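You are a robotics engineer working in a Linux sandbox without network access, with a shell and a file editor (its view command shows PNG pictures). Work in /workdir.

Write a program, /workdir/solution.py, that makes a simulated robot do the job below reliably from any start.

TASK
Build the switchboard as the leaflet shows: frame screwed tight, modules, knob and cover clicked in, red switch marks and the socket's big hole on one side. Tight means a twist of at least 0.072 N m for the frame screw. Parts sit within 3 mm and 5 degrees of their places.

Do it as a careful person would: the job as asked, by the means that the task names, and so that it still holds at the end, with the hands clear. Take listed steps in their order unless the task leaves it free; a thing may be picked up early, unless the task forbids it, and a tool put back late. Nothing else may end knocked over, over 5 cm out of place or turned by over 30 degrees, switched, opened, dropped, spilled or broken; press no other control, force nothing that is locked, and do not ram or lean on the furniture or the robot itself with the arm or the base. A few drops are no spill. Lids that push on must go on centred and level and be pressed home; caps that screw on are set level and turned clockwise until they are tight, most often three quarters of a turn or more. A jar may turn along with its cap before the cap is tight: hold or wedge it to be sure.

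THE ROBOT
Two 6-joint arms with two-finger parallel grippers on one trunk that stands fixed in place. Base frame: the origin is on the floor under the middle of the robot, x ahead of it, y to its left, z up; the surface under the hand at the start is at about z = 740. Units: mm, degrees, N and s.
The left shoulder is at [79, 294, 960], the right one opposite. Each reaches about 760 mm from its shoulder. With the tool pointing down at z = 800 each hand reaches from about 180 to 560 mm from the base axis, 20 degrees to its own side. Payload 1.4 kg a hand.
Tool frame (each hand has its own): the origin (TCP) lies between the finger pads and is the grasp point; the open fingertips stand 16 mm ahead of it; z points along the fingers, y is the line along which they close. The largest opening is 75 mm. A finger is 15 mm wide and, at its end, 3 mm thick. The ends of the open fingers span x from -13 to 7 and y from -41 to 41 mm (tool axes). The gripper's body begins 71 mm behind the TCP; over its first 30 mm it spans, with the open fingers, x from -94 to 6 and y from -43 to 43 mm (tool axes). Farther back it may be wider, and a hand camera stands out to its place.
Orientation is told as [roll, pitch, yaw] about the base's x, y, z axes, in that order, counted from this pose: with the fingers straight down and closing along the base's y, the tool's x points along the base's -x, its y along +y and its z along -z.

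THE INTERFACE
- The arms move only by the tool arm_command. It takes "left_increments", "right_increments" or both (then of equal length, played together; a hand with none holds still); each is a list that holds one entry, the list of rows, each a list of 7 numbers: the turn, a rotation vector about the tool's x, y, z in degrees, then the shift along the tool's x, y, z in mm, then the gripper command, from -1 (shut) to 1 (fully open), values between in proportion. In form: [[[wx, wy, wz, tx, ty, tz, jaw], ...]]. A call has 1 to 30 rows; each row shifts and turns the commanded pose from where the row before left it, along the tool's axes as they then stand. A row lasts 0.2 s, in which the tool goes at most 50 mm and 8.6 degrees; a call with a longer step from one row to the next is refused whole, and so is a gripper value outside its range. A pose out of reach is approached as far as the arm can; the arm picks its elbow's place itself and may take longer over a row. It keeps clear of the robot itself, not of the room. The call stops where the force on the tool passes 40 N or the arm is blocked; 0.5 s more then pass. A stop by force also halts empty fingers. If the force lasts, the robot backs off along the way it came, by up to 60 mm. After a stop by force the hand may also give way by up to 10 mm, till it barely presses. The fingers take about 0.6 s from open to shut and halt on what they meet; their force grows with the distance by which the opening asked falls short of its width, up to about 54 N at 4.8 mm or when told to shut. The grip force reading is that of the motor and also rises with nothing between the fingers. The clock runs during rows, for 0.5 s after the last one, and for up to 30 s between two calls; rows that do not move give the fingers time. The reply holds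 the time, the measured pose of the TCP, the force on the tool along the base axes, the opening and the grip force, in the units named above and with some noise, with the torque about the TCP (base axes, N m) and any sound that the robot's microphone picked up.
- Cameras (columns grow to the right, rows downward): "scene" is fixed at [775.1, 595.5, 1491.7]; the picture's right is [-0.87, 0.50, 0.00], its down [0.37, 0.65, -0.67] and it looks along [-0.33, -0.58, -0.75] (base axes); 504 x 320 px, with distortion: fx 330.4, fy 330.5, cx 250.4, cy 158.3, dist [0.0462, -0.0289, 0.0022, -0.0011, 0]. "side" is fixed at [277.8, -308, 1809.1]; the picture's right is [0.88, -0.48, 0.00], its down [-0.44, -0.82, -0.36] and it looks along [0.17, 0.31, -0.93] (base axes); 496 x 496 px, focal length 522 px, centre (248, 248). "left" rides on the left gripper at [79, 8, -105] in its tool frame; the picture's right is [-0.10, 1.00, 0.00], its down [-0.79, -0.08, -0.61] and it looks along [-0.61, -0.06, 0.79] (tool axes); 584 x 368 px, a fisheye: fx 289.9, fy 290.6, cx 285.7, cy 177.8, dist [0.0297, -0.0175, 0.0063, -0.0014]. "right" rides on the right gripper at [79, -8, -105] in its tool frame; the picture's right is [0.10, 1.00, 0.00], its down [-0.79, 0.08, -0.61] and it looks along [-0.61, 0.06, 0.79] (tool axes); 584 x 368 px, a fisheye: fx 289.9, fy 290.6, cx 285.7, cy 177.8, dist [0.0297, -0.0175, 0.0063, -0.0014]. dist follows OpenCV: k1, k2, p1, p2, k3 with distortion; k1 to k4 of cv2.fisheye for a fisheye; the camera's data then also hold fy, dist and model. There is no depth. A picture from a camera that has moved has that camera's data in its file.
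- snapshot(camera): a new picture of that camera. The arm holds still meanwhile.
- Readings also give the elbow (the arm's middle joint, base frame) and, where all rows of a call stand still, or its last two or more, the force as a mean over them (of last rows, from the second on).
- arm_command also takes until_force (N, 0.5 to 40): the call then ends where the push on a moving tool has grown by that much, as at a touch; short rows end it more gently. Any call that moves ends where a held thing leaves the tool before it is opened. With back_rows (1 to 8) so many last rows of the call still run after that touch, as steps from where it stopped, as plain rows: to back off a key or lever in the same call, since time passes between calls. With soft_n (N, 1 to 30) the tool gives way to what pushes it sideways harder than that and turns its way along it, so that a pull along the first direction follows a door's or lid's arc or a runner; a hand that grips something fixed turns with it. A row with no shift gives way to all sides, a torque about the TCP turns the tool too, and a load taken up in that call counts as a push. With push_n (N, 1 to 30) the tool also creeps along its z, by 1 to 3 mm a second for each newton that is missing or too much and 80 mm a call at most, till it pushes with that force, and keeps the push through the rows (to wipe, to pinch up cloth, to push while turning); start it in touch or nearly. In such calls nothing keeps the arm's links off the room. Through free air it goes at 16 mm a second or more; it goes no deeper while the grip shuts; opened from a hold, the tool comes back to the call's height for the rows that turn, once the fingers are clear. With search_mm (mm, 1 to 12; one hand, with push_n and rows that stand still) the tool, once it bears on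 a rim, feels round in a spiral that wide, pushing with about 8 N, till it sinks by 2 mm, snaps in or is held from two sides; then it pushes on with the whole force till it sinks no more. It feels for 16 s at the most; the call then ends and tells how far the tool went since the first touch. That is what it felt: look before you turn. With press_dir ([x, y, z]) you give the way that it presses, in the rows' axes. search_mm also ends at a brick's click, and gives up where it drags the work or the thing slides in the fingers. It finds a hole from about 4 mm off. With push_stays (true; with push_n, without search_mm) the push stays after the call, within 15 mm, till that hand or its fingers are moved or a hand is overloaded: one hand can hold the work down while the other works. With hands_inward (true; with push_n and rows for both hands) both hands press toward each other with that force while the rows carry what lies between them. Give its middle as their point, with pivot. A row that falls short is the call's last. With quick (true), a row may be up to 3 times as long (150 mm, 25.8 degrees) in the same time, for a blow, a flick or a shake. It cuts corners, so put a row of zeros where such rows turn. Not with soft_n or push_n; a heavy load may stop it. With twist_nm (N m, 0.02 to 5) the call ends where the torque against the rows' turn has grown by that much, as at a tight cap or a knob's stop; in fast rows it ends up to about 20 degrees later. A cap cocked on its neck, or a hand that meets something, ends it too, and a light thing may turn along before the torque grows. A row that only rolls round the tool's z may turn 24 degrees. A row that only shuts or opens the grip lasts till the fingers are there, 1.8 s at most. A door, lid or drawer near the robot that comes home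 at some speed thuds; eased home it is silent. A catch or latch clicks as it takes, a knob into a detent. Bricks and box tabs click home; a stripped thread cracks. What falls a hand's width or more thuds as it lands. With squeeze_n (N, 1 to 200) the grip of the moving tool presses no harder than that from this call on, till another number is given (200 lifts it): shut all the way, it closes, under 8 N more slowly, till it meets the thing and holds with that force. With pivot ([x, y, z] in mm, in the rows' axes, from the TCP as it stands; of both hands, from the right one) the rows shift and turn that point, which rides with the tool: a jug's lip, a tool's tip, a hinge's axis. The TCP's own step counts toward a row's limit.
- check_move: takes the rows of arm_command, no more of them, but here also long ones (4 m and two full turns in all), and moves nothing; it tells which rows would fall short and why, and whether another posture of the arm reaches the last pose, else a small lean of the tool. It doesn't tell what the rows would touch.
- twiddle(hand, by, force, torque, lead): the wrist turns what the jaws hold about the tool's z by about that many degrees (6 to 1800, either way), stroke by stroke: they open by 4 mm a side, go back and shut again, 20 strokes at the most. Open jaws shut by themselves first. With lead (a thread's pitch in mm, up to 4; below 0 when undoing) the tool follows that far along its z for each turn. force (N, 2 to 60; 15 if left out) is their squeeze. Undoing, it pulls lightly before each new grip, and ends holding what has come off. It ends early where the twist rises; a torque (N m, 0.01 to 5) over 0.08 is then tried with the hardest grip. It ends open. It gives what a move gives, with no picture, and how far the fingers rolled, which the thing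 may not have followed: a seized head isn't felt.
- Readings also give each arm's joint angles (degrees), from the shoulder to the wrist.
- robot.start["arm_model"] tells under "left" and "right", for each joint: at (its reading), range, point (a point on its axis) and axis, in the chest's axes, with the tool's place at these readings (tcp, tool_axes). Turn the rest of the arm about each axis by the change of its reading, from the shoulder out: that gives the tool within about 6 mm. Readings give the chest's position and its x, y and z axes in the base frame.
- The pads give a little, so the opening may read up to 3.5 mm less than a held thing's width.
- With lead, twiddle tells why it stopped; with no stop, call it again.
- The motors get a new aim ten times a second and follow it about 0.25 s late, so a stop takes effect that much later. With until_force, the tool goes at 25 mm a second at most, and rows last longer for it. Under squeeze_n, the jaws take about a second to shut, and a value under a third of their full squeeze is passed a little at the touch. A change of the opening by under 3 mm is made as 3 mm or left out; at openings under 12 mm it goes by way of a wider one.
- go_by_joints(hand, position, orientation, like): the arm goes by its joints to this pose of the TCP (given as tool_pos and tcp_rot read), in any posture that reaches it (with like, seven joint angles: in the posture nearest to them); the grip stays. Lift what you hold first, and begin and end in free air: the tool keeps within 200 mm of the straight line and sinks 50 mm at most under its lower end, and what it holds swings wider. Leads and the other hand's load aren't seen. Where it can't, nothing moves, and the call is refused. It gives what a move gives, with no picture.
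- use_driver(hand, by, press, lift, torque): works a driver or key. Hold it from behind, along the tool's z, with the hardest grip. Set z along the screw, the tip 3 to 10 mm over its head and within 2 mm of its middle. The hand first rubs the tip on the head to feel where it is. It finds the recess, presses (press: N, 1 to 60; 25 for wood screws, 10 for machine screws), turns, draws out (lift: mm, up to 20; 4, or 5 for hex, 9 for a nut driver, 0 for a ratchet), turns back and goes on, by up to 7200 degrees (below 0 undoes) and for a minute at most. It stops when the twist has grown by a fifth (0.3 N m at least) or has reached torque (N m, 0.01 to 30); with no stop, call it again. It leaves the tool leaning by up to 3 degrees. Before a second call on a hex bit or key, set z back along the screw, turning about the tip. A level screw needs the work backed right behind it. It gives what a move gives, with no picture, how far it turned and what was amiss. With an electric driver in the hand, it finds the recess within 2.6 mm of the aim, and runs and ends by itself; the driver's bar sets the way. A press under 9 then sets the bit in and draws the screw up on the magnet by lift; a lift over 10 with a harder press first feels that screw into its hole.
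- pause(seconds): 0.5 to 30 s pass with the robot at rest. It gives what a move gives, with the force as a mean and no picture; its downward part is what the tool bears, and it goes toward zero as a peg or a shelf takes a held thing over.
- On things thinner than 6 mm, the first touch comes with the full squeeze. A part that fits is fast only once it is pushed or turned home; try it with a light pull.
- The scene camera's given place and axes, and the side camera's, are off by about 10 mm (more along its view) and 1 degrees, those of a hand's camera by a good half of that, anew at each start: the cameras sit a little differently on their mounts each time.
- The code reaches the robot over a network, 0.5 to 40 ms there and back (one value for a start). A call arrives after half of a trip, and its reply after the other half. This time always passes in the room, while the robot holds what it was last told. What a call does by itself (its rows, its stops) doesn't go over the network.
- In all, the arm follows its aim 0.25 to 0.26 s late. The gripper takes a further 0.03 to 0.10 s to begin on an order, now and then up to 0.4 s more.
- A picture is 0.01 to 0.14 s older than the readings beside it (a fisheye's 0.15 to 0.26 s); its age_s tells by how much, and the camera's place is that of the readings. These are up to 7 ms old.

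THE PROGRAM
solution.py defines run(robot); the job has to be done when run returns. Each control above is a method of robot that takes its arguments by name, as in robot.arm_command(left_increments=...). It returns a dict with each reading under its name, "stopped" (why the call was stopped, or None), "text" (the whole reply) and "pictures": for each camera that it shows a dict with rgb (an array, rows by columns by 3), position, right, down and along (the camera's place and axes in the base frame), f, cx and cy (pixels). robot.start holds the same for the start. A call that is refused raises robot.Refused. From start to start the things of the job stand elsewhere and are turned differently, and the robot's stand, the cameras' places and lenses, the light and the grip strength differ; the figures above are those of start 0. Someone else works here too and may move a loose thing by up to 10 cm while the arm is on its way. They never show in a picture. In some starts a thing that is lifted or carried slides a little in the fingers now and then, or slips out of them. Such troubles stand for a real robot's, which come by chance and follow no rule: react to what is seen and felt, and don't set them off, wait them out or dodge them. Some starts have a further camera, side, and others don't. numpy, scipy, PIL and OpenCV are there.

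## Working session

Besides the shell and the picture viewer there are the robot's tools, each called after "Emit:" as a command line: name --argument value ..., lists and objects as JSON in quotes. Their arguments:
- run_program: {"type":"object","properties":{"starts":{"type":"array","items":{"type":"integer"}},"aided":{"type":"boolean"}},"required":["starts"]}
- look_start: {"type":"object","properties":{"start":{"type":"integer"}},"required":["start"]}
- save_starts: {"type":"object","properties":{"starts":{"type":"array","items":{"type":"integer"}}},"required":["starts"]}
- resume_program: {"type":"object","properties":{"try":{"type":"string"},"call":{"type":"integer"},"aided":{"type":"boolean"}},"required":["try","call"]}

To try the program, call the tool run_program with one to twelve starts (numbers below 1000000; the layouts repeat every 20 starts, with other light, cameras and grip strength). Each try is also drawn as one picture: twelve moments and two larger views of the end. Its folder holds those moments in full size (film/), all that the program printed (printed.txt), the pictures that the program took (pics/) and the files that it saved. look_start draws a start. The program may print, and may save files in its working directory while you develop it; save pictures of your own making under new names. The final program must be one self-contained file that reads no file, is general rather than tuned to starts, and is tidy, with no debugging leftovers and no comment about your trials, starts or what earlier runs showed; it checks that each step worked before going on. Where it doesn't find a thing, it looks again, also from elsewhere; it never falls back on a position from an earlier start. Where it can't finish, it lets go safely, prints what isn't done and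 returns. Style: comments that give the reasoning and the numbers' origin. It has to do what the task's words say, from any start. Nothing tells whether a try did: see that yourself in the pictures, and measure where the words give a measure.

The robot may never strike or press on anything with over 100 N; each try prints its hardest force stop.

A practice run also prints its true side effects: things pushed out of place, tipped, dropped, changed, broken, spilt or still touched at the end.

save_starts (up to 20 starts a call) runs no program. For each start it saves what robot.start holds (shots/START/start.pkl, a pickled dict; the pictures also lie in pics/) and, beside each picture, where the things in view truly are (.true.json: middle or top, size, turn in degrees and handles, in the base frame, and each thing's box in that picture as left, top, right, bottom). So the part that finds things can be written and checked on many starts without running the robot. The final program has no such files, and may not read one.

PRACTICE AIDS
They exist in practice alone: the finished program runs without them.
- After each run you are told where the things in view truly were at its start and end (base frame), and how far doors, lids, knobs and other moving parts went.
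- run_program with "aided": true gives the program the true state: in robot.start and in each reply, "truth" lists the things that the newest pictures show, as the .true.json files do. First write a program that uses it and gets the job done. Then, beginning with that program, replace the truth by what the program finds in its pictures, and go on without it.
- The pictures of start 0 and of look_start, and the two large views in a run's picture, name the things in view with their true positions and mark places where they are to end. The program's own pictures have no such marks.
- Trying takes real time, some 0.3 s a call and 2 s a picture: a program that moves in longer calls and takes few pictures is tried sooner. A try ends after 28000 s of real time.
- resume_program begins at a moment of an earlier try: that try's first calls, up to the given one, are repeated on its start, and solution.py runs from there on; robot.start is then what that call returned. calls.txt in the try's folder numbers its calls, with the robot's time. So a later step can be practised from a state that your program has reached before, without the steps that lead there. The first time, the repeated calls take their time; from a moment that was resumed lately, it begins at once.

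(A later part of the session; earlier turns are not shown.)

```bash
cd /workdir; cat src/10_base.py src/20_shapes.py
```

```text
"""Build the switchboard of the leaflet with two soft arms and their hand cameras."""
from collections import namedtuple

import cv2
import numpy as np
from scipy.spatial import ConvexHull
from scipy.spatial.transform import Rotation


class Trouble(Exception):
    """A step did not work out; the text says what was seen or felt."""


# ----------------------------------------------------------------------------
# Poses: 4 x 4 matrices, in mm and degrees
# ----------------------------------------------------------------------------

FINGERS_DOWN = np.diag([-1.0, 1.0, -1.0])  # the tool's axes at roll = pitch = yaw = 0


def turn(degrees):
    """The rotation matrix of a rotation vector."""
    return cv2.Rodrigues(np.radians(np.asarray(degrees, float)))[0]


def angles(matrix):
    """The rotation vector of a rotation matrix."""
    return Rotation.from_matrix(matrix).as_rotvec(degrees=True)


def pose(place=(0, 0, 0), axes=None):
    result = np.eye(4)
    result[:3, 3] = place
    if axes is not None:
        result[:3, :3] = axes
    return result


def upright(x, y, z, yaw=0.0):
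    return pose((x, y, z), turn((0, 0, yaw)))


def inverse(frame):
    return pose(-frame[:3, :3].T @ frame[:3, 3], frame[:3, :3].T)


def apply(frame, points):
    return np.asarray(points, float) @ frame[:3, :3].T + frame[:3, 3]


def moved(frame, step):
    """The frame after a shift and a turn (six numbers) along its own axes."""
    return frame @ pose(step[:3], turn(step[3:]))


def between(start, end):
    """The step that moved() needs to get from start to end."""
    step = inverse(start) @ end
    return np.r_[step[:3, 3], angles(step[:3, :3])]


def raised(frame, height):
    return pose((0, 0, height)) @ frame


def yaw_of(frame):
    return float(np.degrees(np.arctan2(frame[1, 0], frame[0, 0])))


def tilt_of(frame):
    return float(np.degrees(np.arccos(np.clip(frame[2, 2], -1, 1))))


def norm(vector):
    return float(np.linalg.norm(vector))


def spread(*sigmas):
    """The covariance of independent errors."""
    return np.diag(np.square(np.array(sigmas, float)))


# ----------------------------------------------------------------------------
# The things, as boxes and upright cylinders
# ----------------------------------------------------------------------------

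# Typical colours in neutral light.  Only the sense of their differences counts.
COLOURS = {
    'board': (122, 110, 102), 'teal': (85, 165, 152), 'dark': (66, 64, 68),
    'white': (225, 220, 212), 'grey': (152, 150, 154), 'red': (200, 48, 40),
    'yellow': (228, 182, 45), 'wood': (190, 135, 80), 'hole': (20, 20, 22),
    'steel': (150, 145, 135), 'core': (45, 45, 52),
}
MATERIALS = list(COLOURS)
PALETTE = np.array(list(COLOURS.values()), float)
STEEL = MATERIALS.index('steel')  # mirrors its surroundings: may look bright or dark
# Brightness, red against green, and yellow against blue.
OPPONENTS = np.array([[0.35, 0.45, 0.2], [1, -1, 0], [0.4, 0.4, -0.8]], np.float32)
TOP, ROUND = 2, 3  # kinds of face; 0 and 1 look along x and y


class Shape:
    """A rigid thing.  Its origin is in the middle of its foot, z points up.

    boxes: (material, middle x, middle y, size x, size y, bottom, top)
    cylinders: (material, middle x, middle y, diameter, bottom, top)
    """

    def __init__(self, boxes=(), cylinders=(), pitch=1.0):
        box = np.array([b[1:] for b in boxes], float).reshape(-1, 6)
        self.low = np.c_[box[:, :2] - box[:, 2:4] / 2, box[:, 4]]
        self.high = np.c_[box[:, :2] + box[:, 2:4] / 2, box[:, 5]]
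        rod = np.array([c[1:] for c in cylinders], float).reshape(-1, 5) * [1, 1, 0.5, 1, 1]
        self.rods = rod
        self.material = np.array([MATERIALS.index(p[0]) for p in [*boxes, *cylinders]])
        self.least = np.r_[self.low, np.c_[rod[:, :2] - rod[:, 2:3], rod[:, 3]]].min(0)
        self.most = np.r_[self.high, np.c_[rod[:, :2] + rod[:, 2:3], rod[:, 4]]].max(0)
        self.pitch = pitch  # distance between the points along an edge
        edges = [*self._box_edges(), *self._rims()]
        self.points = np.vstack([points for points, _ in edges])
        self.tangents = np.vstack([tangents for _, tangents in edges])

    def _box_edges(self):
        axis = np.eye(3)
        for low, high, material in zip(self.low, self.high, self.material):
            for along in range(3):
                i, j = (along + 1) % 3, (along + 2) % 3
                places = np.arange(low[along] + 1, high[along] - 0.5, self.pitch)
                for side_i, side_j in ((0, 0), (0, 1), (1, 0), (1, 1)):
                    points = np.zeros((len(places), 3))
                    points[:, along] = places
                    points[:, i], points[:, j] = (low, high)[side_i][i], (low, high)[side_j][j]
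                    out_i, out_j = (side_i - 0.5) * 0.1 * axis[i], (side_j - 0.5) * 0.1 * axis[j]
                    a, b, c = (self.inside(points + d)
                               for d in (out_i - out_j, out_j - out_i, out_i + out_j))
                    # Where two boxes join flush, or inside the solid, there is no edge.
                    flush = (c < 0) & (np.maximum(a, b) == material) & (np.minimum(a, b) < 0)
                    buried = (a >= 0) & (b >= 0) & (c >= 0)
                    points = points[~flush & ~buried]
                    yield points, np.tile(axis[along], (len(points), 1))

    def _rims(self):
        for x, y, radius, bottom, top in self.rods:
            count = max(16, int(2 * np.pi * radius / self.pitch))
            t = np.linspace(0, 2 * np.pi, count, endpoint=False)
            for z in (top, bottom) if top - bottom > 0.5 else (top,):
                yield (np.c_[x + radius * np.cos(t), y + radius * np.sin(t), 0 * t + z],
                       np.c_[-np.sin(t), np.cos(t), 0 * t])

    def inside(self, points):
        """The material at each point, or -1."""
        rod, z = self.rods, points[:, 2:]
        in_box = ((points[:, None] > self.low) & (points[:, None] < self.high)).all(2)
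        in_rod = np.linalg.norm(points[:, None, :2] - rod[:, :2], axis=2) < rod[:, 2]
        hits = np.c_[in_box, in_rod & (z > rod[:, 3]) & (z < rod[:, 4])]
        return np.where(hits.any(1), self.material[hits.argmax(1)], -1)

    def edges(self, eye):
        """Edge points and their directions, with the cylinders' outlines from that eye."""
        points, tangents = [self.points], [self.tangents]
        for x, y, radius, bottom, top in self.rods:
            away = eye[:2] - [x, y]
            z = np.arange(bottom + 0.7, top - 0.5, self.pitch)
            for side in (-1, 1) if norm(away) > radius else ():
                t = np.arctan2(away[1], away[0]) + side * np.arccos(radius / norm(away)) + 0 * z
                points.append(np.c_[x + radius * np.cos(t), y + radius * np.sin(t), z])
                tangents.append(np.tile([0, 0, 1.0], (len(z), 1)))
        return np.vstack(points), np.vstack(tangents)

    def hit(self, eye, rays):
        """For each ray: the distance to the first face met, its material and its kind."""
        distance = np.full(len(rays), np.inf)
        material, face = np.zeros((2, len(rays)), int)
        slope = 1 / np.where(np.abs(rays) < 1e-9, 1e-9, rays)
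        a, b = (self.least - eye) * slope, (self.most - eye) * slope
        leave = np.maximum(a, b).min(1)
        near = np.flatnonzero((np.minimum(a, b).max(1) <= leave) & (leave > 0))
        if not len(near):
            return distance, material, face
        rays, slope = rays[near], slope[near]
        a, b = (self.low - eye) * slope[:, None], (self.high - eye) * slope[:, None]
        enter, leave = np.minimum(a, b).max(2), np.maximum(a, b).min(2)
        faces = np.minimum(a, b).argmax(2)
        if len(self.rods):
            rod = self.rods
            offset = eye[:2] - rod[:, :2]
            square = (rays[:, :2] ** 2).sum(1)[:, None] + 1e-12
            middle = -rays[:, :2] @ offset.T / square
            half = middle ** 2 - ((offset ** 2).sum(1) - rod[:, 2] ** 2) / square
            half = np.sign(half) * np.sqrt(np.abs(half))
            a, b = (rod[:, 3] - eye[2]) * slope[:, 2:], (rod[:, 4] - eye[2]) * slope[:, 2:]
            enter = np.c_[enter, np.maximum(middle - half, np.minimum(a, b))]
            leave = np.c_[leave, np.minimum(middle + half, np.maximum(a, b))]
            faces = np.c_[faces, np.where(np.minimum(a, b) > middle - half, TOP, ROUND)]
        enter = np.where((enter <= leave) & (enter > 0), enter, np.inf)
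        first = np.arange(len(near)), enter.argmin(1)
        distance[near], face[near] = enter[first], faces[first]
        material[near] = self.material[first[1]]
        return distance, material, face


# The sizes below were measured by fitting these shapes to hand camera pictures.
# Case, frame and cover have their length along y; the narrow slots lie toward +y.
SIDES = (-1, 1)
HOLE_Y = 147.7      # the screw holes, from the middle
BOSS_TOP = 33.0     # the frame rests on bosses and corner pads of this height
FRAME_HEIGHT = 9.0
CORE_HEIGHT = 20.0  # a module's core goes through its slot; its cap rests on the frame
CAP_TOP = 30.0
SCREW_SHANK, SCREW_TOP = 17.0, 21.0
RIBS = [112.5 - 25 * k for k in range(7)] + [-87.5]


def module(material, width=24, boxes=(), cylinders=()):
    return Shape([('core', 0, 0, 43.6, width - 2.2, 0, CORE_HEIGHT),
                  (material, 0, 0, 50, width, CORE_HEIGHT, CAP_TOP), *boxes], cylinders)


SHAPES = {
    'case': Shape(
        [('teal', 0, 0, 71, 323, 0, 3)]
        + [('teal', s * 34, 0, 4, 324, 0, 38) for s in SIDES]
        + [('teal', s * 35, 0, 2, 324, 38, 40) for s in SIDES]
        + [('teal', 0, s * 160, 71, 4, 0, 38) for s in SIDES]
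        + [('teal', 0, s * 161, 71, 2, 38, 40) for s in SIDES]
        + [('teal', s * 28, t * 150.5, 12, 19, 0, BOSS_TOP) for s in SIDES for t in SIDES],
        [('teal', 0, s * HOLE_Y, 16, 0, BOSS_TOP) for s in SIDES]
        + [('hole', 0, s * HOLE_Y, 5, BOSS_TOP, BOSS_TOP + 0.05) for s in SIDES], 1.5),
    'rails': Shape(
        [('wood', s * 41, 0, 8, 230, 0, 7.3) for s in SIDES]
        + [('wood', 0, s * 166.7, 51, 8, 0, 7.3) for s in SIDES], pitch=2),
    'frame': Shape(
        [('dark', s * 26.65, 0, 8.7, 314, 0, FRAME_HEIGHT) for s in SIDES]
        + [('dark', 0, s * 146.65, 62, 20.7, 0, FRAME_HEIGHT) for s in SIDES]
        + [('dark', 0, y, 46, 2.4, 0, FRAME_HEIGHT) for y in RIBS],
        [('hole', 0, s * HOLE_Y, 5.6, FRAME_HEIGHT, FRAME_HEIGHT + 0.05) for s in SIDES], 1.5),
    'cover': Shape(
        [('teal', s * 33.1, 0, 13.8, 332, 0, 7.8) for s in SIDES]
        + [('teal', s * 31.6, 0, 10.8, 332, 0, 10.5) for s in SIDES]
        + [('teal', 0, s * 151.85, 74, 28.3, 0, 10.5) for s in SIDES], pitch=1.5),
    'fuse': module('dark', cylinders=[('dark', 0, 0, 15.4, CAP_TOP, 33)]),
    'indicator': module('red', cylinders=[('red', 0, 0, 15.4, CAP_TOP, 32.3)]),
    'bell': module('yellow', cylinders=[('yellow', 0, 0, 15.4, CAP_TOP, 33)]),
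    # The red mark and the big hole lie toward +x.
    'switch': module('white', boxes=[('white', 0, 0, 40.5, 19, CAP_TOP, 33.5),
                                     ('red', 15.3, 0, 5.5, 14, 33.5, 33.6)]),
    'socket': module('white', 49, cylinders=[
        ('hole', x, y, diameter, CAP_TOP, CAP_TOP + 0.05)
        for x, y, diameter in ((12.5, 0, 8.5), (-8.8, 10.5, 6), (-8.8, -10.5, 6))]),
    'dimmer': module('grey', 49, cylinders=[('steel', 0, 0, 6, CAP_TOP, 40)]),
    'knob': Shape(cylinders=[('white', 0, 0, 28, 0, 14.3)]),
    'screw': Shape(cylinders=[('steel', 0, 0, 5, 0, SCREW_SHANK),
                              ('steel', 0, 0, 9, SCREW_SHANK, SCREW_TOP)], pitch=0.6),
    'block': Shape([('wood', 0, 0, 24, 64, 0, 7.4)]),
}

# The hand, measured likewise.  A finger's points are given along the tool's x, outward
# from its pad, and along the tool's z.
FINGER_TIP = np.array([4.6, 0.0, 17.0])  # lowest when the tool stands or leans forward
FINGER_OUTLINE = np.array([(-49.8, 2.15, -35.1), (-6.9, -0.35, 12.7), (4.6, 0.55, 17.0),
                           (6.9, 2.4, 14.6), (6.55, 7.46, -12.1), (6.55, 23.4, -50.3)])
# Hulls, a millimetre too large, of what the hand hides from its camera.
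FINGER_HULLS = [ConvexHull(points).equations for points in (
    [(8, -0.8, 17.5), (8, 3.6, 16.5), (-8.5, -0.8, 14), (-8.5, 3.6, 14),
     (8, 8.8, -12), (8, -0.8, -12), (-30, 8.8, -12), (-30, -0.8, -12)],
    [(8, 8.8, -12), (8, -0.8, -12), (-30, 8.8, -12), (-30, -0.8, -12), (8, 25, -50),
     (8, 27, -72), (8, -0.8, -72), (-84, 1, -72), (-84, 27, -72), (-64, 25, -50)])]
PALM_HULL = ConvexHull([(x, y, z) for x in (9, -94) for y in (-52, 52)
                        for z in (-62.5, -100)]).equations


def hand_hit(tool, width, eye, rays):
    """For each ray the distance to the hand."""
    eye, rays = apply(inverse(tool), eye), rays @ tool[:3, :3]
    distance = np.full(len(rays), np.inf)
    pieces = [(hull, side, width / 2) for hull in FINGER_HULLS for side in SIDES]
    for hull, side, outward in pieces + [(PALM_HULL, 1, 0)]:
        mirror = np.array([1, side, 1])
        rate = (rays * mirror) @ hull[:, :3].T
        gap = hull[:, :3] @ (eye * mirror - [0, outward, 0]) + hull[:, 3]
        at = -gap / np.where(np.abs(rate) < 1e-9, 1e-9, rate)
        enter = np.where(rate < 0, at, -np.inf).max(1)
        leave = np.where(rate > 0, at, np.inf).min(1)
        distance = np.where((enter <= leave) & (enter > 0), np.minimum(distance, enter), distance)
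    return distance
```

```bash
cd /workdir; cat src/30_pictures.py src/40_arm.py
```

```text
# ----------------------------------------------------------------------------
# Pictures, and fitting shapes to their edges
# ----------------------------------------------------------------------------

def sample(image, pixels):
    """The image between its pixels."""
    flat = pixels.reshape(-1, 2).astype(np.float32)
    height, width = image.shape[:2]
    x, y = np.clip(flat[:, 0], 0, width - 1.001), np.clip(flat[:, 1], 0, height - 1.001)
    i, j = x.astype(int), y.astype(int)
    a, b = (x - i)[:, None], (y - j)[:, None]
    image = image.reshape(height, width, -1)
    values = ((image[j, i] * (1 - a) + image[j, i + 1] * a) * (1 - b)
              + (image[j + 1, i] * (1 - a) + image[j + 1, i + 1] * a) * b)
    return values.reshape(pixels.shape[:-1] + (-1,))


class Picture:
    """One picture with its lens.  pose is the camera's: x right, y down, z along the view."""

    def __init__(self, data):
        self.rgb = data['rgb']
        self.size = np.array(self.rgb.shape[1::-1])
        self.focus = np.array([data['f'], data.get('fy', data['f'])])
        self.centre = np.array([data['cx'], data['cy']])
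        self.fisheye = data.get('model') == 'fisheye'
        self.dist = np.array(data.get('dist', np.zeros(5)), float)
        axes = Rotation.from_matrix(np.c_[data['right'], data['down'], data['along']])
        self.pose = pose(data['position'], axes.as_matrix())
        self.mount = None  # a hand camera's pose in its tool frame
        self.width = None  # and the opening of that hand
        smooth = cv2.GaussianBlur(self.rgb.astype(np.float32), (0, 0), 0.6)
        self.image = smooth @ OPPONENTS.T
        steps = self.image[::2, 2::2] - self.image[::2, :-2:2]
        self.grain = 0.5 * float(np.median(np.linalg.norm(steps, axis=2)))

    def project(self, points, camera=None):
        camera = self.pose if camera is None else camera
        x, y, z = np.moveaxis((points - camera[:3, 3]) @ camera[:3, :3], -1, 0)
        k = self.dist
        if self.fisheye:
            radius = np.hypot(x, y) + 1e-9
            angle = np.arctan2(radius, z)
            gain = angle * np.polyval([*k[3::-1], 1], np.minimum(angle ** 2, 2.0)) / radius
            flat = x * gain, y * gain
        else:
            x, y = x / np.maximum(z, 1e-3), y / np.maximum(z, 1e-3)
            square = np.minimum(x * x + y * y, 1.5)
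            gain = np.polyval([k[4], k[1], k[0], 1], square)
            flat = (x * gain + 2 * k[2] * x * y + k[3] * (square + 2 * x * x),
                    y * gain + 2 * k[3] * x * y + k[2] * (square + 2 * y * y))
        return np.stack(flat, -1) * self.focus + self.centre

    def rays(self, pixels):
        flat = (pixels - self.centre) / self.focus
        if self.fisheye:
            radius = np.linalg.norm(flat, axis=1) + 1e-12
            angle = radius
            for _ in range(4):
                angle = radius / np.polyval([*self.dist[3::-1], 1], angle ** 2)
            rays = np.c_[flat * (np.sin(angle) / radius)[:, None], np.cos(angle)]
        else:
            if len(flat):
                flat = cv2.undistortPoints(flat[:, None], np.eye(3), self.dist)[:, 0]
            rays = np.c_[flat, np.ones(len(flat))]
            rays /= np.linalg.norm(rays, axis=1)[:, None]
        return rays @ self.pose[:3, :3].T

    def shows(self, pixels):
        """Which pixels lie in the picture; a fisheye's corners are black."""
        inside = ((pixels > 4) & (pixels < self.size - 5)).all(-1)
        if self.fisheye:
            inside &= np.linalg.norm((pixels - self.centre) / self.focus, axis=-1) < 1.02
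        return inside

    def hand_distance(self, rays):
        if self.mount is None:
            return np.full(len(rays), np.inf)
        return hand_hit(self.pose @ inverse(self.mount), self.width, self.pose[:3, 3], rays)

    def cast(self, rays, things):
        """What each ray meets: distance, material and kind of face; -1 is the own hand."""
        distance = self.hand_distance(rays)
        material = np.where(np.isfinite(distance), -1, MATERIALS.index('board'))
        face = np.full(len(rays), TOP)
        for thing in things:
            eye = apply(inverse(thing.pose), self.pose[:3, 3])
            found = thing.shape.hit(eye, rays @ thing.pose[:3, :3])
            nearer = found[0] < distance
            for known, new in zip((distance, material, face), found):
                known[nearer] = new[nearer]
        return distance, material, face

    def slopes(self, pixels, normals, reach):
        """The colour's slope along each normal, every half pixel up to reach."""
        steps = np.arange(-reach - 1, reach + 1.25, 0.5)
        line = pixels[:, None] + steps[:, None] * normals[:, None]
        beside = (normals[:, ::-1] * [1, -1])[:, None]
        colour = sum(sample(self.image, line + k * beside) for k in (-1, 0, 1)) / 3
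        return steps[1:-1], colour[:, 2:] - colour[:, :-2]


def peaks(steps, values, keep=4):
    """Places and heights of the highest maxima in each row, by a parabola through three."""
    a, b, c = values[:, :-2], values[:, 1:-1], values[:, 2:]
    heights = np.where((b > a) & (b >= c) & (b > 0), b, 0)
    places = steps[1:-1] + 0.25 * (a - c) / np.minimum(a - 2 * b + c, -1e-6)
    best = np.argsort(-heights, 1)[:, :keep]
    heights = np.take_along_axis(heights, best, 1)
    return np.where(heights > 0, np.take_along_axis(places, best, 1), 0), heights


def nearest_peak(offsets, strengths, sigma):
    """A soft choice among each row's peaks: the likely offset, and its support."""
    weights = strengths * np.exp(-0.5 * (offsets / sigma) ** 2)
    support = weights.sum(1)
    return (weights * offsets).sum(1) / (support + 1e-12), support


class Outline:
    """The edge points of one thing that a picture should show, about gap pixels apart."""

    def __init__(self, picture, thing, scene, gap=2.5, most=450):
        self.picture, self.thing = picture, thing
        eye = picture.pose[:3, 3]
        points, tangents = thing.shape.edges(apply(inverse(thing.pose), eye))
        world = apply(thing.pose, points)
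        pixels = picture.project(world)
        along = picture.project(apply(thing.pose, points + 0.1 * tangents)) - pixels
        scale = np.linalg.norm(along, axis=1) / 0.1 + 1e-9
        walked = np.cumsum(np.minimum(1, scale * thing.shape.pitch / gap))
        use = np.flatnonzero(picture.shows(pixels) & (np.diff(np.floor(walked), prepend=0) > 0))
        distance = np.linalg.norm(world[use] - eye, axis=1)
        rays = (world[use] - eye) / distance[:, None]
        use = use[picture.cast(rays, scene)[0] > distance - 0.4]
        if len(use) > most:
            use = use[np.linspace(0, len(use) - 1, most).astype(int)]
        pixels, normals = pixels[use], along[use, ::-1] * [10, -10] / scale[use, None]

        # What lies on either side tells whether the edge shows and which way the colour steps.
        beside = pixels + np.array([0.9, -0.9, 2.6, -2.6])[:, None, None] * normals
        _, material, face = picture.cast(picture.rays(beside.reshape(-1, 2)), scene)
        material, face = material.reshape(4, -1), face.reshape(4, -1)
        colour = PALETTE[material] * np.where(face == TOP, 1, 0.72)[..., None]  # sides are dimmer
        step = (colour[0] - colour[1]) @ OPPONENTS.T
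        size = np.linalg.norm(step, axis=1) + 1e-9
        signed = (material[0] != material[1]) & (size > 22) & (material[:2] != STEEL).all(0)
        # An edge of unknown sense would be taken for a close neighbour, so it must stand alone.
        alone = ((material[:2] == material[2:]) & (face[:2] == face[2:])).all(0)
        differs = (material[0] != material[1]) | (face[0] != face[1])
        keep = (material[:2] >= 0).all(0) & (signed | (differs & alone))
        self.points, self.pixels, self.normals = points[use][keep], pixels[keep], normals[keep]
        self.signed, self.step = signed[keep], (step / size[:, None])[keep]
        self.places = self.strengths = None

    def search(self, reach):
        """Collect the picture's edges within reach pixels of each point."""
        steps, slope = self.picture.slopes(self.pixels, self.normals, reach)
        slope = np.where(self.signed[:, None], np.einsum('ntc,nc->nt', slope, self.step),
                         np.linalg.norm(slope, axis=2))
        self.places, heights = peaks(steps, slope)
        heights = np.maximum(heights - self.picture.grain, 0)
        self.strengths = heights / (heights + 4)
        return self

    def match(self, sigma):
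        now = self.picture.project(apply(self.thing.pose, self.points))
        shift = ((now - self.pixels) * self.normals).sum(1)
        return nearest_peak(self.places - shift[:, None], self.strengths, sigma)

    def quality(self):
        """The share of the points that lie on an edge of the picture."""
        return float((self.match(0.7)[1] > 0.2).mean()) if len(self.points) else 0.0

    def gains(self, frame):
        """How far each point crosses its edge for a step of the thing along frame's axes."""
        world = apply(self.thing.pose, self.points)
        pixels = self.picture.project(world)
        rates = np.stack([((self.picture.project(world + 0.01 * axis) - pixels)
                           * self.normals).sum(1) / 0.01 for axis in frame[:3, :3].T], 1)
        return np.c_[rates, np.radians(np.cross(apply(inverse(frame), world), rates))]

    def gains_of(self, mover):
        """The same for a step of the thing itself or of the camera."""
        if mover is self.picture:
            return -self.gains(mover.pose)
        return self.gains(mover.pose) if mover is self.thing else np.zeros((len(self.points), 6))


def rough_fit(outlines, mover, covariance, count=2400):
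    """Move a thing or a camera to the best of many poses drawn from its covariance."""
    picture, reach = outlines[0].picture, 60
    gains, pixels, normals, steps = (np.vstack(part) for part in zip(*[
        (o.gains_of(mover)[o.signed], o.pixels[o.signed], o.normals[o.signed], o.step[o.signed])
        for o in outlines]))
    if len(gains) < 8:
        return
    few = slice(None, None, 1 + len(gains) // 250)
    gains = gains[few]
    line = pixels[few, None] + np.arange(-reach, reach + 1)[:, None] * normals[few, None]
    colour = sample(cv2.GaussianBlur(picture.image, (0, 0), 1.3), line)
    colour = np.einsum('ntc,nc->nt', colour, steps[few])
    merit = np.pad(np.tanh((colour[:, 4:] - colour[:, :-4]) / 35), ((0, 0), (2, 2)))
    random = np.random.default_rng(0)
    root = np.linalg.cholesky(covariance)
    tries = random.standard_normal((count, 6))
    for scatter in (0.35, 0.2, 0.12, 0.07, 0.04, 0):
        at = np.clip(np.rint(tries @ (gains @ root).T) + reach, 0, 2 * reach).astype(int)
        score = merit[np.arange(len(gains)), at].mean(1) - 0.003 * (tries ** 2).sum(1)
        best = tries[np.argsort(-score)[:count // 30]]
        tries = np.repeat(best, 30, 0) + scatter * random.standard_normal((count, 6))
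        tries[::30] = best
    mover.pose = moved(mover.pose, root @ best[0])


def fine_fit(outlines, movers, priors, covariance, sigmas):
    """Gauss-Newton on the movers' poses, with a shrinking tolerance; returns their covariance."""
    stiffness = np.linalg.inv(covariance)
    for sigma in sigmas:
        normal = stiffness.copy()
        pull = -stiffness @ np.concatenate([between(p, m.pose) for p, m in zip(priors, movers)])
        for outline in outlines:
            offsets, support = outline.match(sigma)
            weights = support / (support + 0.15) / max(0.8, 0.7 * sigma) ** 2
            # Points along an edge share their errors: many count for no more than sixty.
            weights *= 60 / (60 + len(weights))
            gains = np.hstack([outline.gains_of(mover) for mover in movers])
            normal += gains.T @ (gains * weights[:, None])
            pull += gains.T @ (weights * offsets)
        for mover, step in zip(movers, np.linalg.solve(normal, pull).reshape(-1, 6)):
            mover.pose = moved(mover.pose, step)
    return np.linalg.inv(normal)


def fit_mount(pictures, nominal):
    """Find a hand camera's true place from the fingers' outlines in its pictures."""
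    corners = list(zip(FINGER_OUTLINE, FINGER_OUTLINE[1:], (20, 4, 2, 14, 20)))
    points = np.vstack([np.linspace(a, b, count + 2)[1:-1] for a, b, count in corners])
    tangents = np.vstack([np.tile((b - a) / norm(b - a), (count, 1)) for a, b, count in corners])
    sides = np.repeat(SIDES, len(points))[:, None]
    mirror = np.c_[np.ones_like(sides), sides, np.ones_like(sides)]

    def outline(picture, mount):
        places = np.tile(points + [0, picture.width / 2, 0], (2, 1)) * mirror
        pixels = picture.project(places, mount)
        along = picture.project(places + 0.1 * np.tile(tangents, (2, 1)) * mirror, mount) - pixels
        outward = along[:, ::-1] * [1, -1] * sides / np.linalg.norm(along, axis=1)[:, None]
        return places, pixels, outward

    # The mount is off by some millimetres, more along the view, and by half a degree.
    # The fingers are darker than most else.
    across, along = np.arange(-15, 15.1, 1.5), np.arange(-28, 28.1, 2)
    shifts = np.stack(np.meshgrid(across, across, along), -1).reshape(-1, 3) @ nominal[:3, :3].T
    score = np.zeros(len(shifts))
    for picture in pictures:
        places, _, outward = outline(picture, nominal)
        pixels = picture.project(places[::2] - shifts[:, None], nominal)
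        bright = cv2.GaussianBlur(picture.image[..., 0], (0, 0), 1.5)
        outside, inside = (sample(bright, pixels + side * outward[::2]) for side in (2, -2))
        score += np.tanh((outside - inside)[..., 0] / 20).mean(1)
    mount = pose(shifts[score.argmax()]) @ nominal
    stiffness = np.linalg.inv(spread(4, 4, 8, 0.45, 0.45, 0.45))
    for sigma in (3, 2, 2, 1.5, 1, 1, 0.7, 0.7):
        normal, pull = stiffness.copy(), -stiffness @ between(nominal, mount)
        for picture in pictures:
            places, pixels, outward = outline(picture, mount)
            steps, slope = picture.slopes(pixels, outward, 7)
            offsets, heights = peaks(steps, slope[..., 0])
            offsets, support = nearest_peak(offsets, heights / (heights + 8), sigma)
            weights = support / (support + 0.1) / 0.6 ** 2
            gains = np.stack([((picture.project(places, moved(mount, 0.01 * step)) - pixels)
                               * outward).sum(1) / 0.01 for step in np.eye(6)], 1)
            normal += gains.T @ (gains * weights[:, None])
            pull += gains.T @ (weights * offsets)
        mount = moved(mount, np.linalg.solve(normal, pull))
    return mount


# ----------------------------------------------------------------------------
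# The arms
# ----------------------------------------------------------------------------

JOINTS = [0, 1, 3, 4, 5, 6]  # the third of the seven entries is a fixed one
ROW_SHIFT, ROW_TURN = 48.0, 8.3  # a little under what one row may do
WIDE_OPEN = 75.0

# What puts the true tool off its reading, and about how much of it there is.
OFFSETS, SAG, FOOT, TOOL, LOCAL = (slice(0, 6), slice(6, 9), slice(9, 15), slice(15, 21),
                                   slice(21, 27))
LOCAL_SIGMAS = (0.9, 0.9, 0.9, 0.2, 0.2, 0.2)
ERROR_SIGMAS = ((1.5, 1.5, 2, 3, 3, 3)      # the joints' zeros
                + (1, 1, 1)                 # shoulder, elbow and wrist bend under their load
                + (20, 20, 12, 0.7, 0.7, 1.5)  # the arm's foot, against the fixed camera's frame
                + (2, 2, 2, 1, 1, 1)        # the hand on the wrist
                + LOCAL_SIGMAS)             # the rest, which holds only near the last look
LOCAL_RANGE = 150.0  # mm; a degree of turn counts as 3 mm


def hand_axes(lean, yaw=0.0):
    """Tool axes with the fingers leaning that far forward, then turned about the vertical."""
    return turn((0, 0, yaw)) @ turn((0, -lean, 0)) @ FINGERS_DOWN


class Chain:
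    """An arm's kinematics, from the model that the robot gives."""

    def __init__(self, start, name):
        model = start['arm_model'][name]
        chest = pose(start['chest position'], np.array(start['chest axes']).T)
        self.given = np.array(model['at'])[JOINTS]
        self.low, self.high = np.array(model['range'])[JOINTS].T
        self.points = apply(chest, model['point'])[JOINTS]
        axes = (np.array(model['axis']) @ chest[:3, :3].T)[JOINTS]
        self.axes = axes / np.linalg.norm(axes, axis=1)[:, None]
        tool_axes = Rotation.from_matrix(np.array(model['tool_axes']).T).as_matrix()
        self.tool = chest @ pose(model['tcp'], tool_axes)

    def forward(self, joints):
        """The tool's pose, and its shift (mm) and turn for a degree of each joint."""
        frame, points, axes = np.eye(4), [], []
        for point, axis, angle in zip(self.points, self.axes, joints - self.given):
            points.append(apply(frame, point))
            axes.append(frame[:3, :3] @ axis)
            rotation = turn(axis * angle)
            frame = frame @ pose(point - rotation @ point, rotation)
        tool = frame @ self.tool
        return tool, np.c_[np.radians(np.cross(axes, tool[:3, 3] - points)), axes].T

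    def solve(self, goal, joints, forward=None):
        """Joint angles for a pose by damped least squares, and the mm they miss it by."""
        weight = np.array([1, 1, 1, 3, 3, 3.0])
        for _ in range(60):
            tool, gains = (forward or self.forward)(joints)
            miss = np.r_[goal[:3, 3] - tool[:3, 3], angles(goal[:3, :3] @ tool[:3, :3].T)] * weight
            if norm(miss) < 0.02:
                break
            gains = gains * weight[:, None]
            step = gains.T @ np.linalg.solve(gains @ gains.T + 0.01 * np.eye(6), miss)
            joints = np.clip(joints + step * min(1, 15 / np.abs(step).max()), self.low, self.high)
        return joints, norm(miss)


class Arm:
    """One arm.  Its methods take and give true poses; what is off in the readings is learnt
    from the hand camera and kept in error."""

    def __init__(self, robot, name):
        self.robot, self.name = robot, name
        self.side = 1 if name == 'left' else -1
        self.chain = Chain(robot.start, name)
        self.error = np.zeros(len(ERROR_SIGMAS))
        self.jaw = 1.0
        self.held = None
        self.take(robot.start)
        self.aim = self.reading      # the commanded pose, which the soft arm trails
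        self.looked_at = self.reading
        self.mount = inverse(self.reading) @ Picture(robot.start['pictures'][name]).pose

    def take(self, reply):
        def value(key):
            return np.array(reply[f'{self.name}_{key}'], float)

        axes = Rotation.from_euler('xyz', value('tcp_rot'), degrees=True).as_matrix()
        self.reading = pose(value('tool_pos'), axes @ FINGERS_DOWN)
        self.joints = self.chain.solve(self.reading, value('joint angles')[JOINTS])[0]
        self.width, self.force = float(value('grip_width')), value('force')
        self.reply = reply
        return reply

    # -- from joint readings to the true pose and back

    def nearness(self, reading):
        """How much of the local error, as last seen, still holds at that reading."""
        step = between(self.looked_at, reading)
        return np.exp(-(norm(step[:3]) + 3 * norm(step[3:])) / LOCAL_RANGE)

    def forward(self, joints, error=None):
        error = self.error if error is None else error
        reading, gains = self.chain.forward(joints)
        true_joints = joints + error[OFFSETS]
        true_joints[1:4] -= error[SAG] * gains[2, 1:4] / 7  # 7 mm a degree: a lever of 400 mm
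        tool, gains = self.chain.forward(true_joints)
        foot = pose(self.chain.points[0])
        tool = moved(foot, error[FOOT]) @ inverse(foot) @ tool
        return moved(tool, error[TOOL] + error[LOCAL] * self.nearness(reading)), gains

    @property
    def pose(self):
        return self.forward(self.joints)[0]

    def camera_gains(self):
        """How the camera's pose changes with each number in error."""
        camera = self.pose @ self.mount
        return np.stack([
            between(camera, self.forward(self.joints, self.error + 0.01 * step)[0] @ self.mount)
            for step in np.eye(len(self.error))], 1) / 0.01

    def joints_for(self, goal):
        """The joint readings at that true pose, or None if it is out of easy reach."""
        bearing = np.degrees(np.arctan2(*(goal[:3, 3] - self.chain.points[0])[1::-1]))
        guess = np.array([-self.side * bearing, 45, 80, 45, 90, 0])
        joints, miss = self.chain.solve(goal, guess, self.forward)
        room = np.minimum(joints - self.chain.low, self.chain.high - joints)
        return joints if miss < 0.1 and room.min() > 2 else None

    def reading_for(self, goal):
        joints = self.joints_for(goal)
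        if joints is None:
            raise Trouble(f'the {self.name} arm does not reach {goal[:3, 3].round().tolist()}')
        return self.chain.forward(joints)[0]

    # -- moving

    def send(self, aims, **options):
        """Command these poses, one a row."""
        for first in range(0, len(aims), 30):
            rows = []
            for aim in aims[first:first + 30]:
                step = between(self.aim, aim)
                rows.append([*step[3:].tolist(), *step[:3].tolist(), self.jaw])
                self.aim = aim
            self.take(self.robot.arm_command(**{f'{self.name}_increments': [rows]}, **options))
            if self.reply['stopped'] or 'push_n' in options:
                self.aim = self.reading
                break
        return self.reply

    @staticmethod
    def line(start, end, pace):
        """Poses from start to end, eased at both ends and about pace mm apart."""
        shift, twist = end[:3, 3] - start[:3, 3], between(start, end)[3:]
        count = int(np.ceil(max(1, norm(shift) / min(pace, ROW_SHIFT / 1.5),
                                1.5 * norm(twist) / ROW_TURN)))
        t = np.arange(1, count + 1) / count
        return [pose(start[:3, 3] + s * shift, start[:3, :3] @ turn(s * twist))
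                for s in t * t * (3 - 2 * t)]

    def move(self, *goals, pace=32.0, **options):
        """Go through these poses.  Friction leaves the tool up to 5 mm short."""
        aims = [self.aim]
        for goal in goals:
            aims += self.line(aims[-1], self.reading_for(goal), pace)
        return self.send(aims[1:], **options)

    def aim_for(self, goal):
        """The aim that keeps the present lag and so, going on the same way, ends at goal."""
        return self.reading_for(goal) @ inverse(self.reading) @ self.aim

    def nudge(self, goal, pace=5.0, **options):
        return self.send(self.line(self.aim, self.aim_for(goal), pace), **options)

    def grip(self, width, **options):
        self.jaw = float(np.clip(2 * width / WIDE_OPEN - 1, -1, 1))
        return self.send([self.aim] * 2, **options)

    def picture(self):
        picture = Picture(self.robot.snapshot(camera=self.name)['pictures'][self.name])
        picture.pose, picture.mount, picture.width = self.pose @ self.mount, self.mount, self.width
        return picture
```

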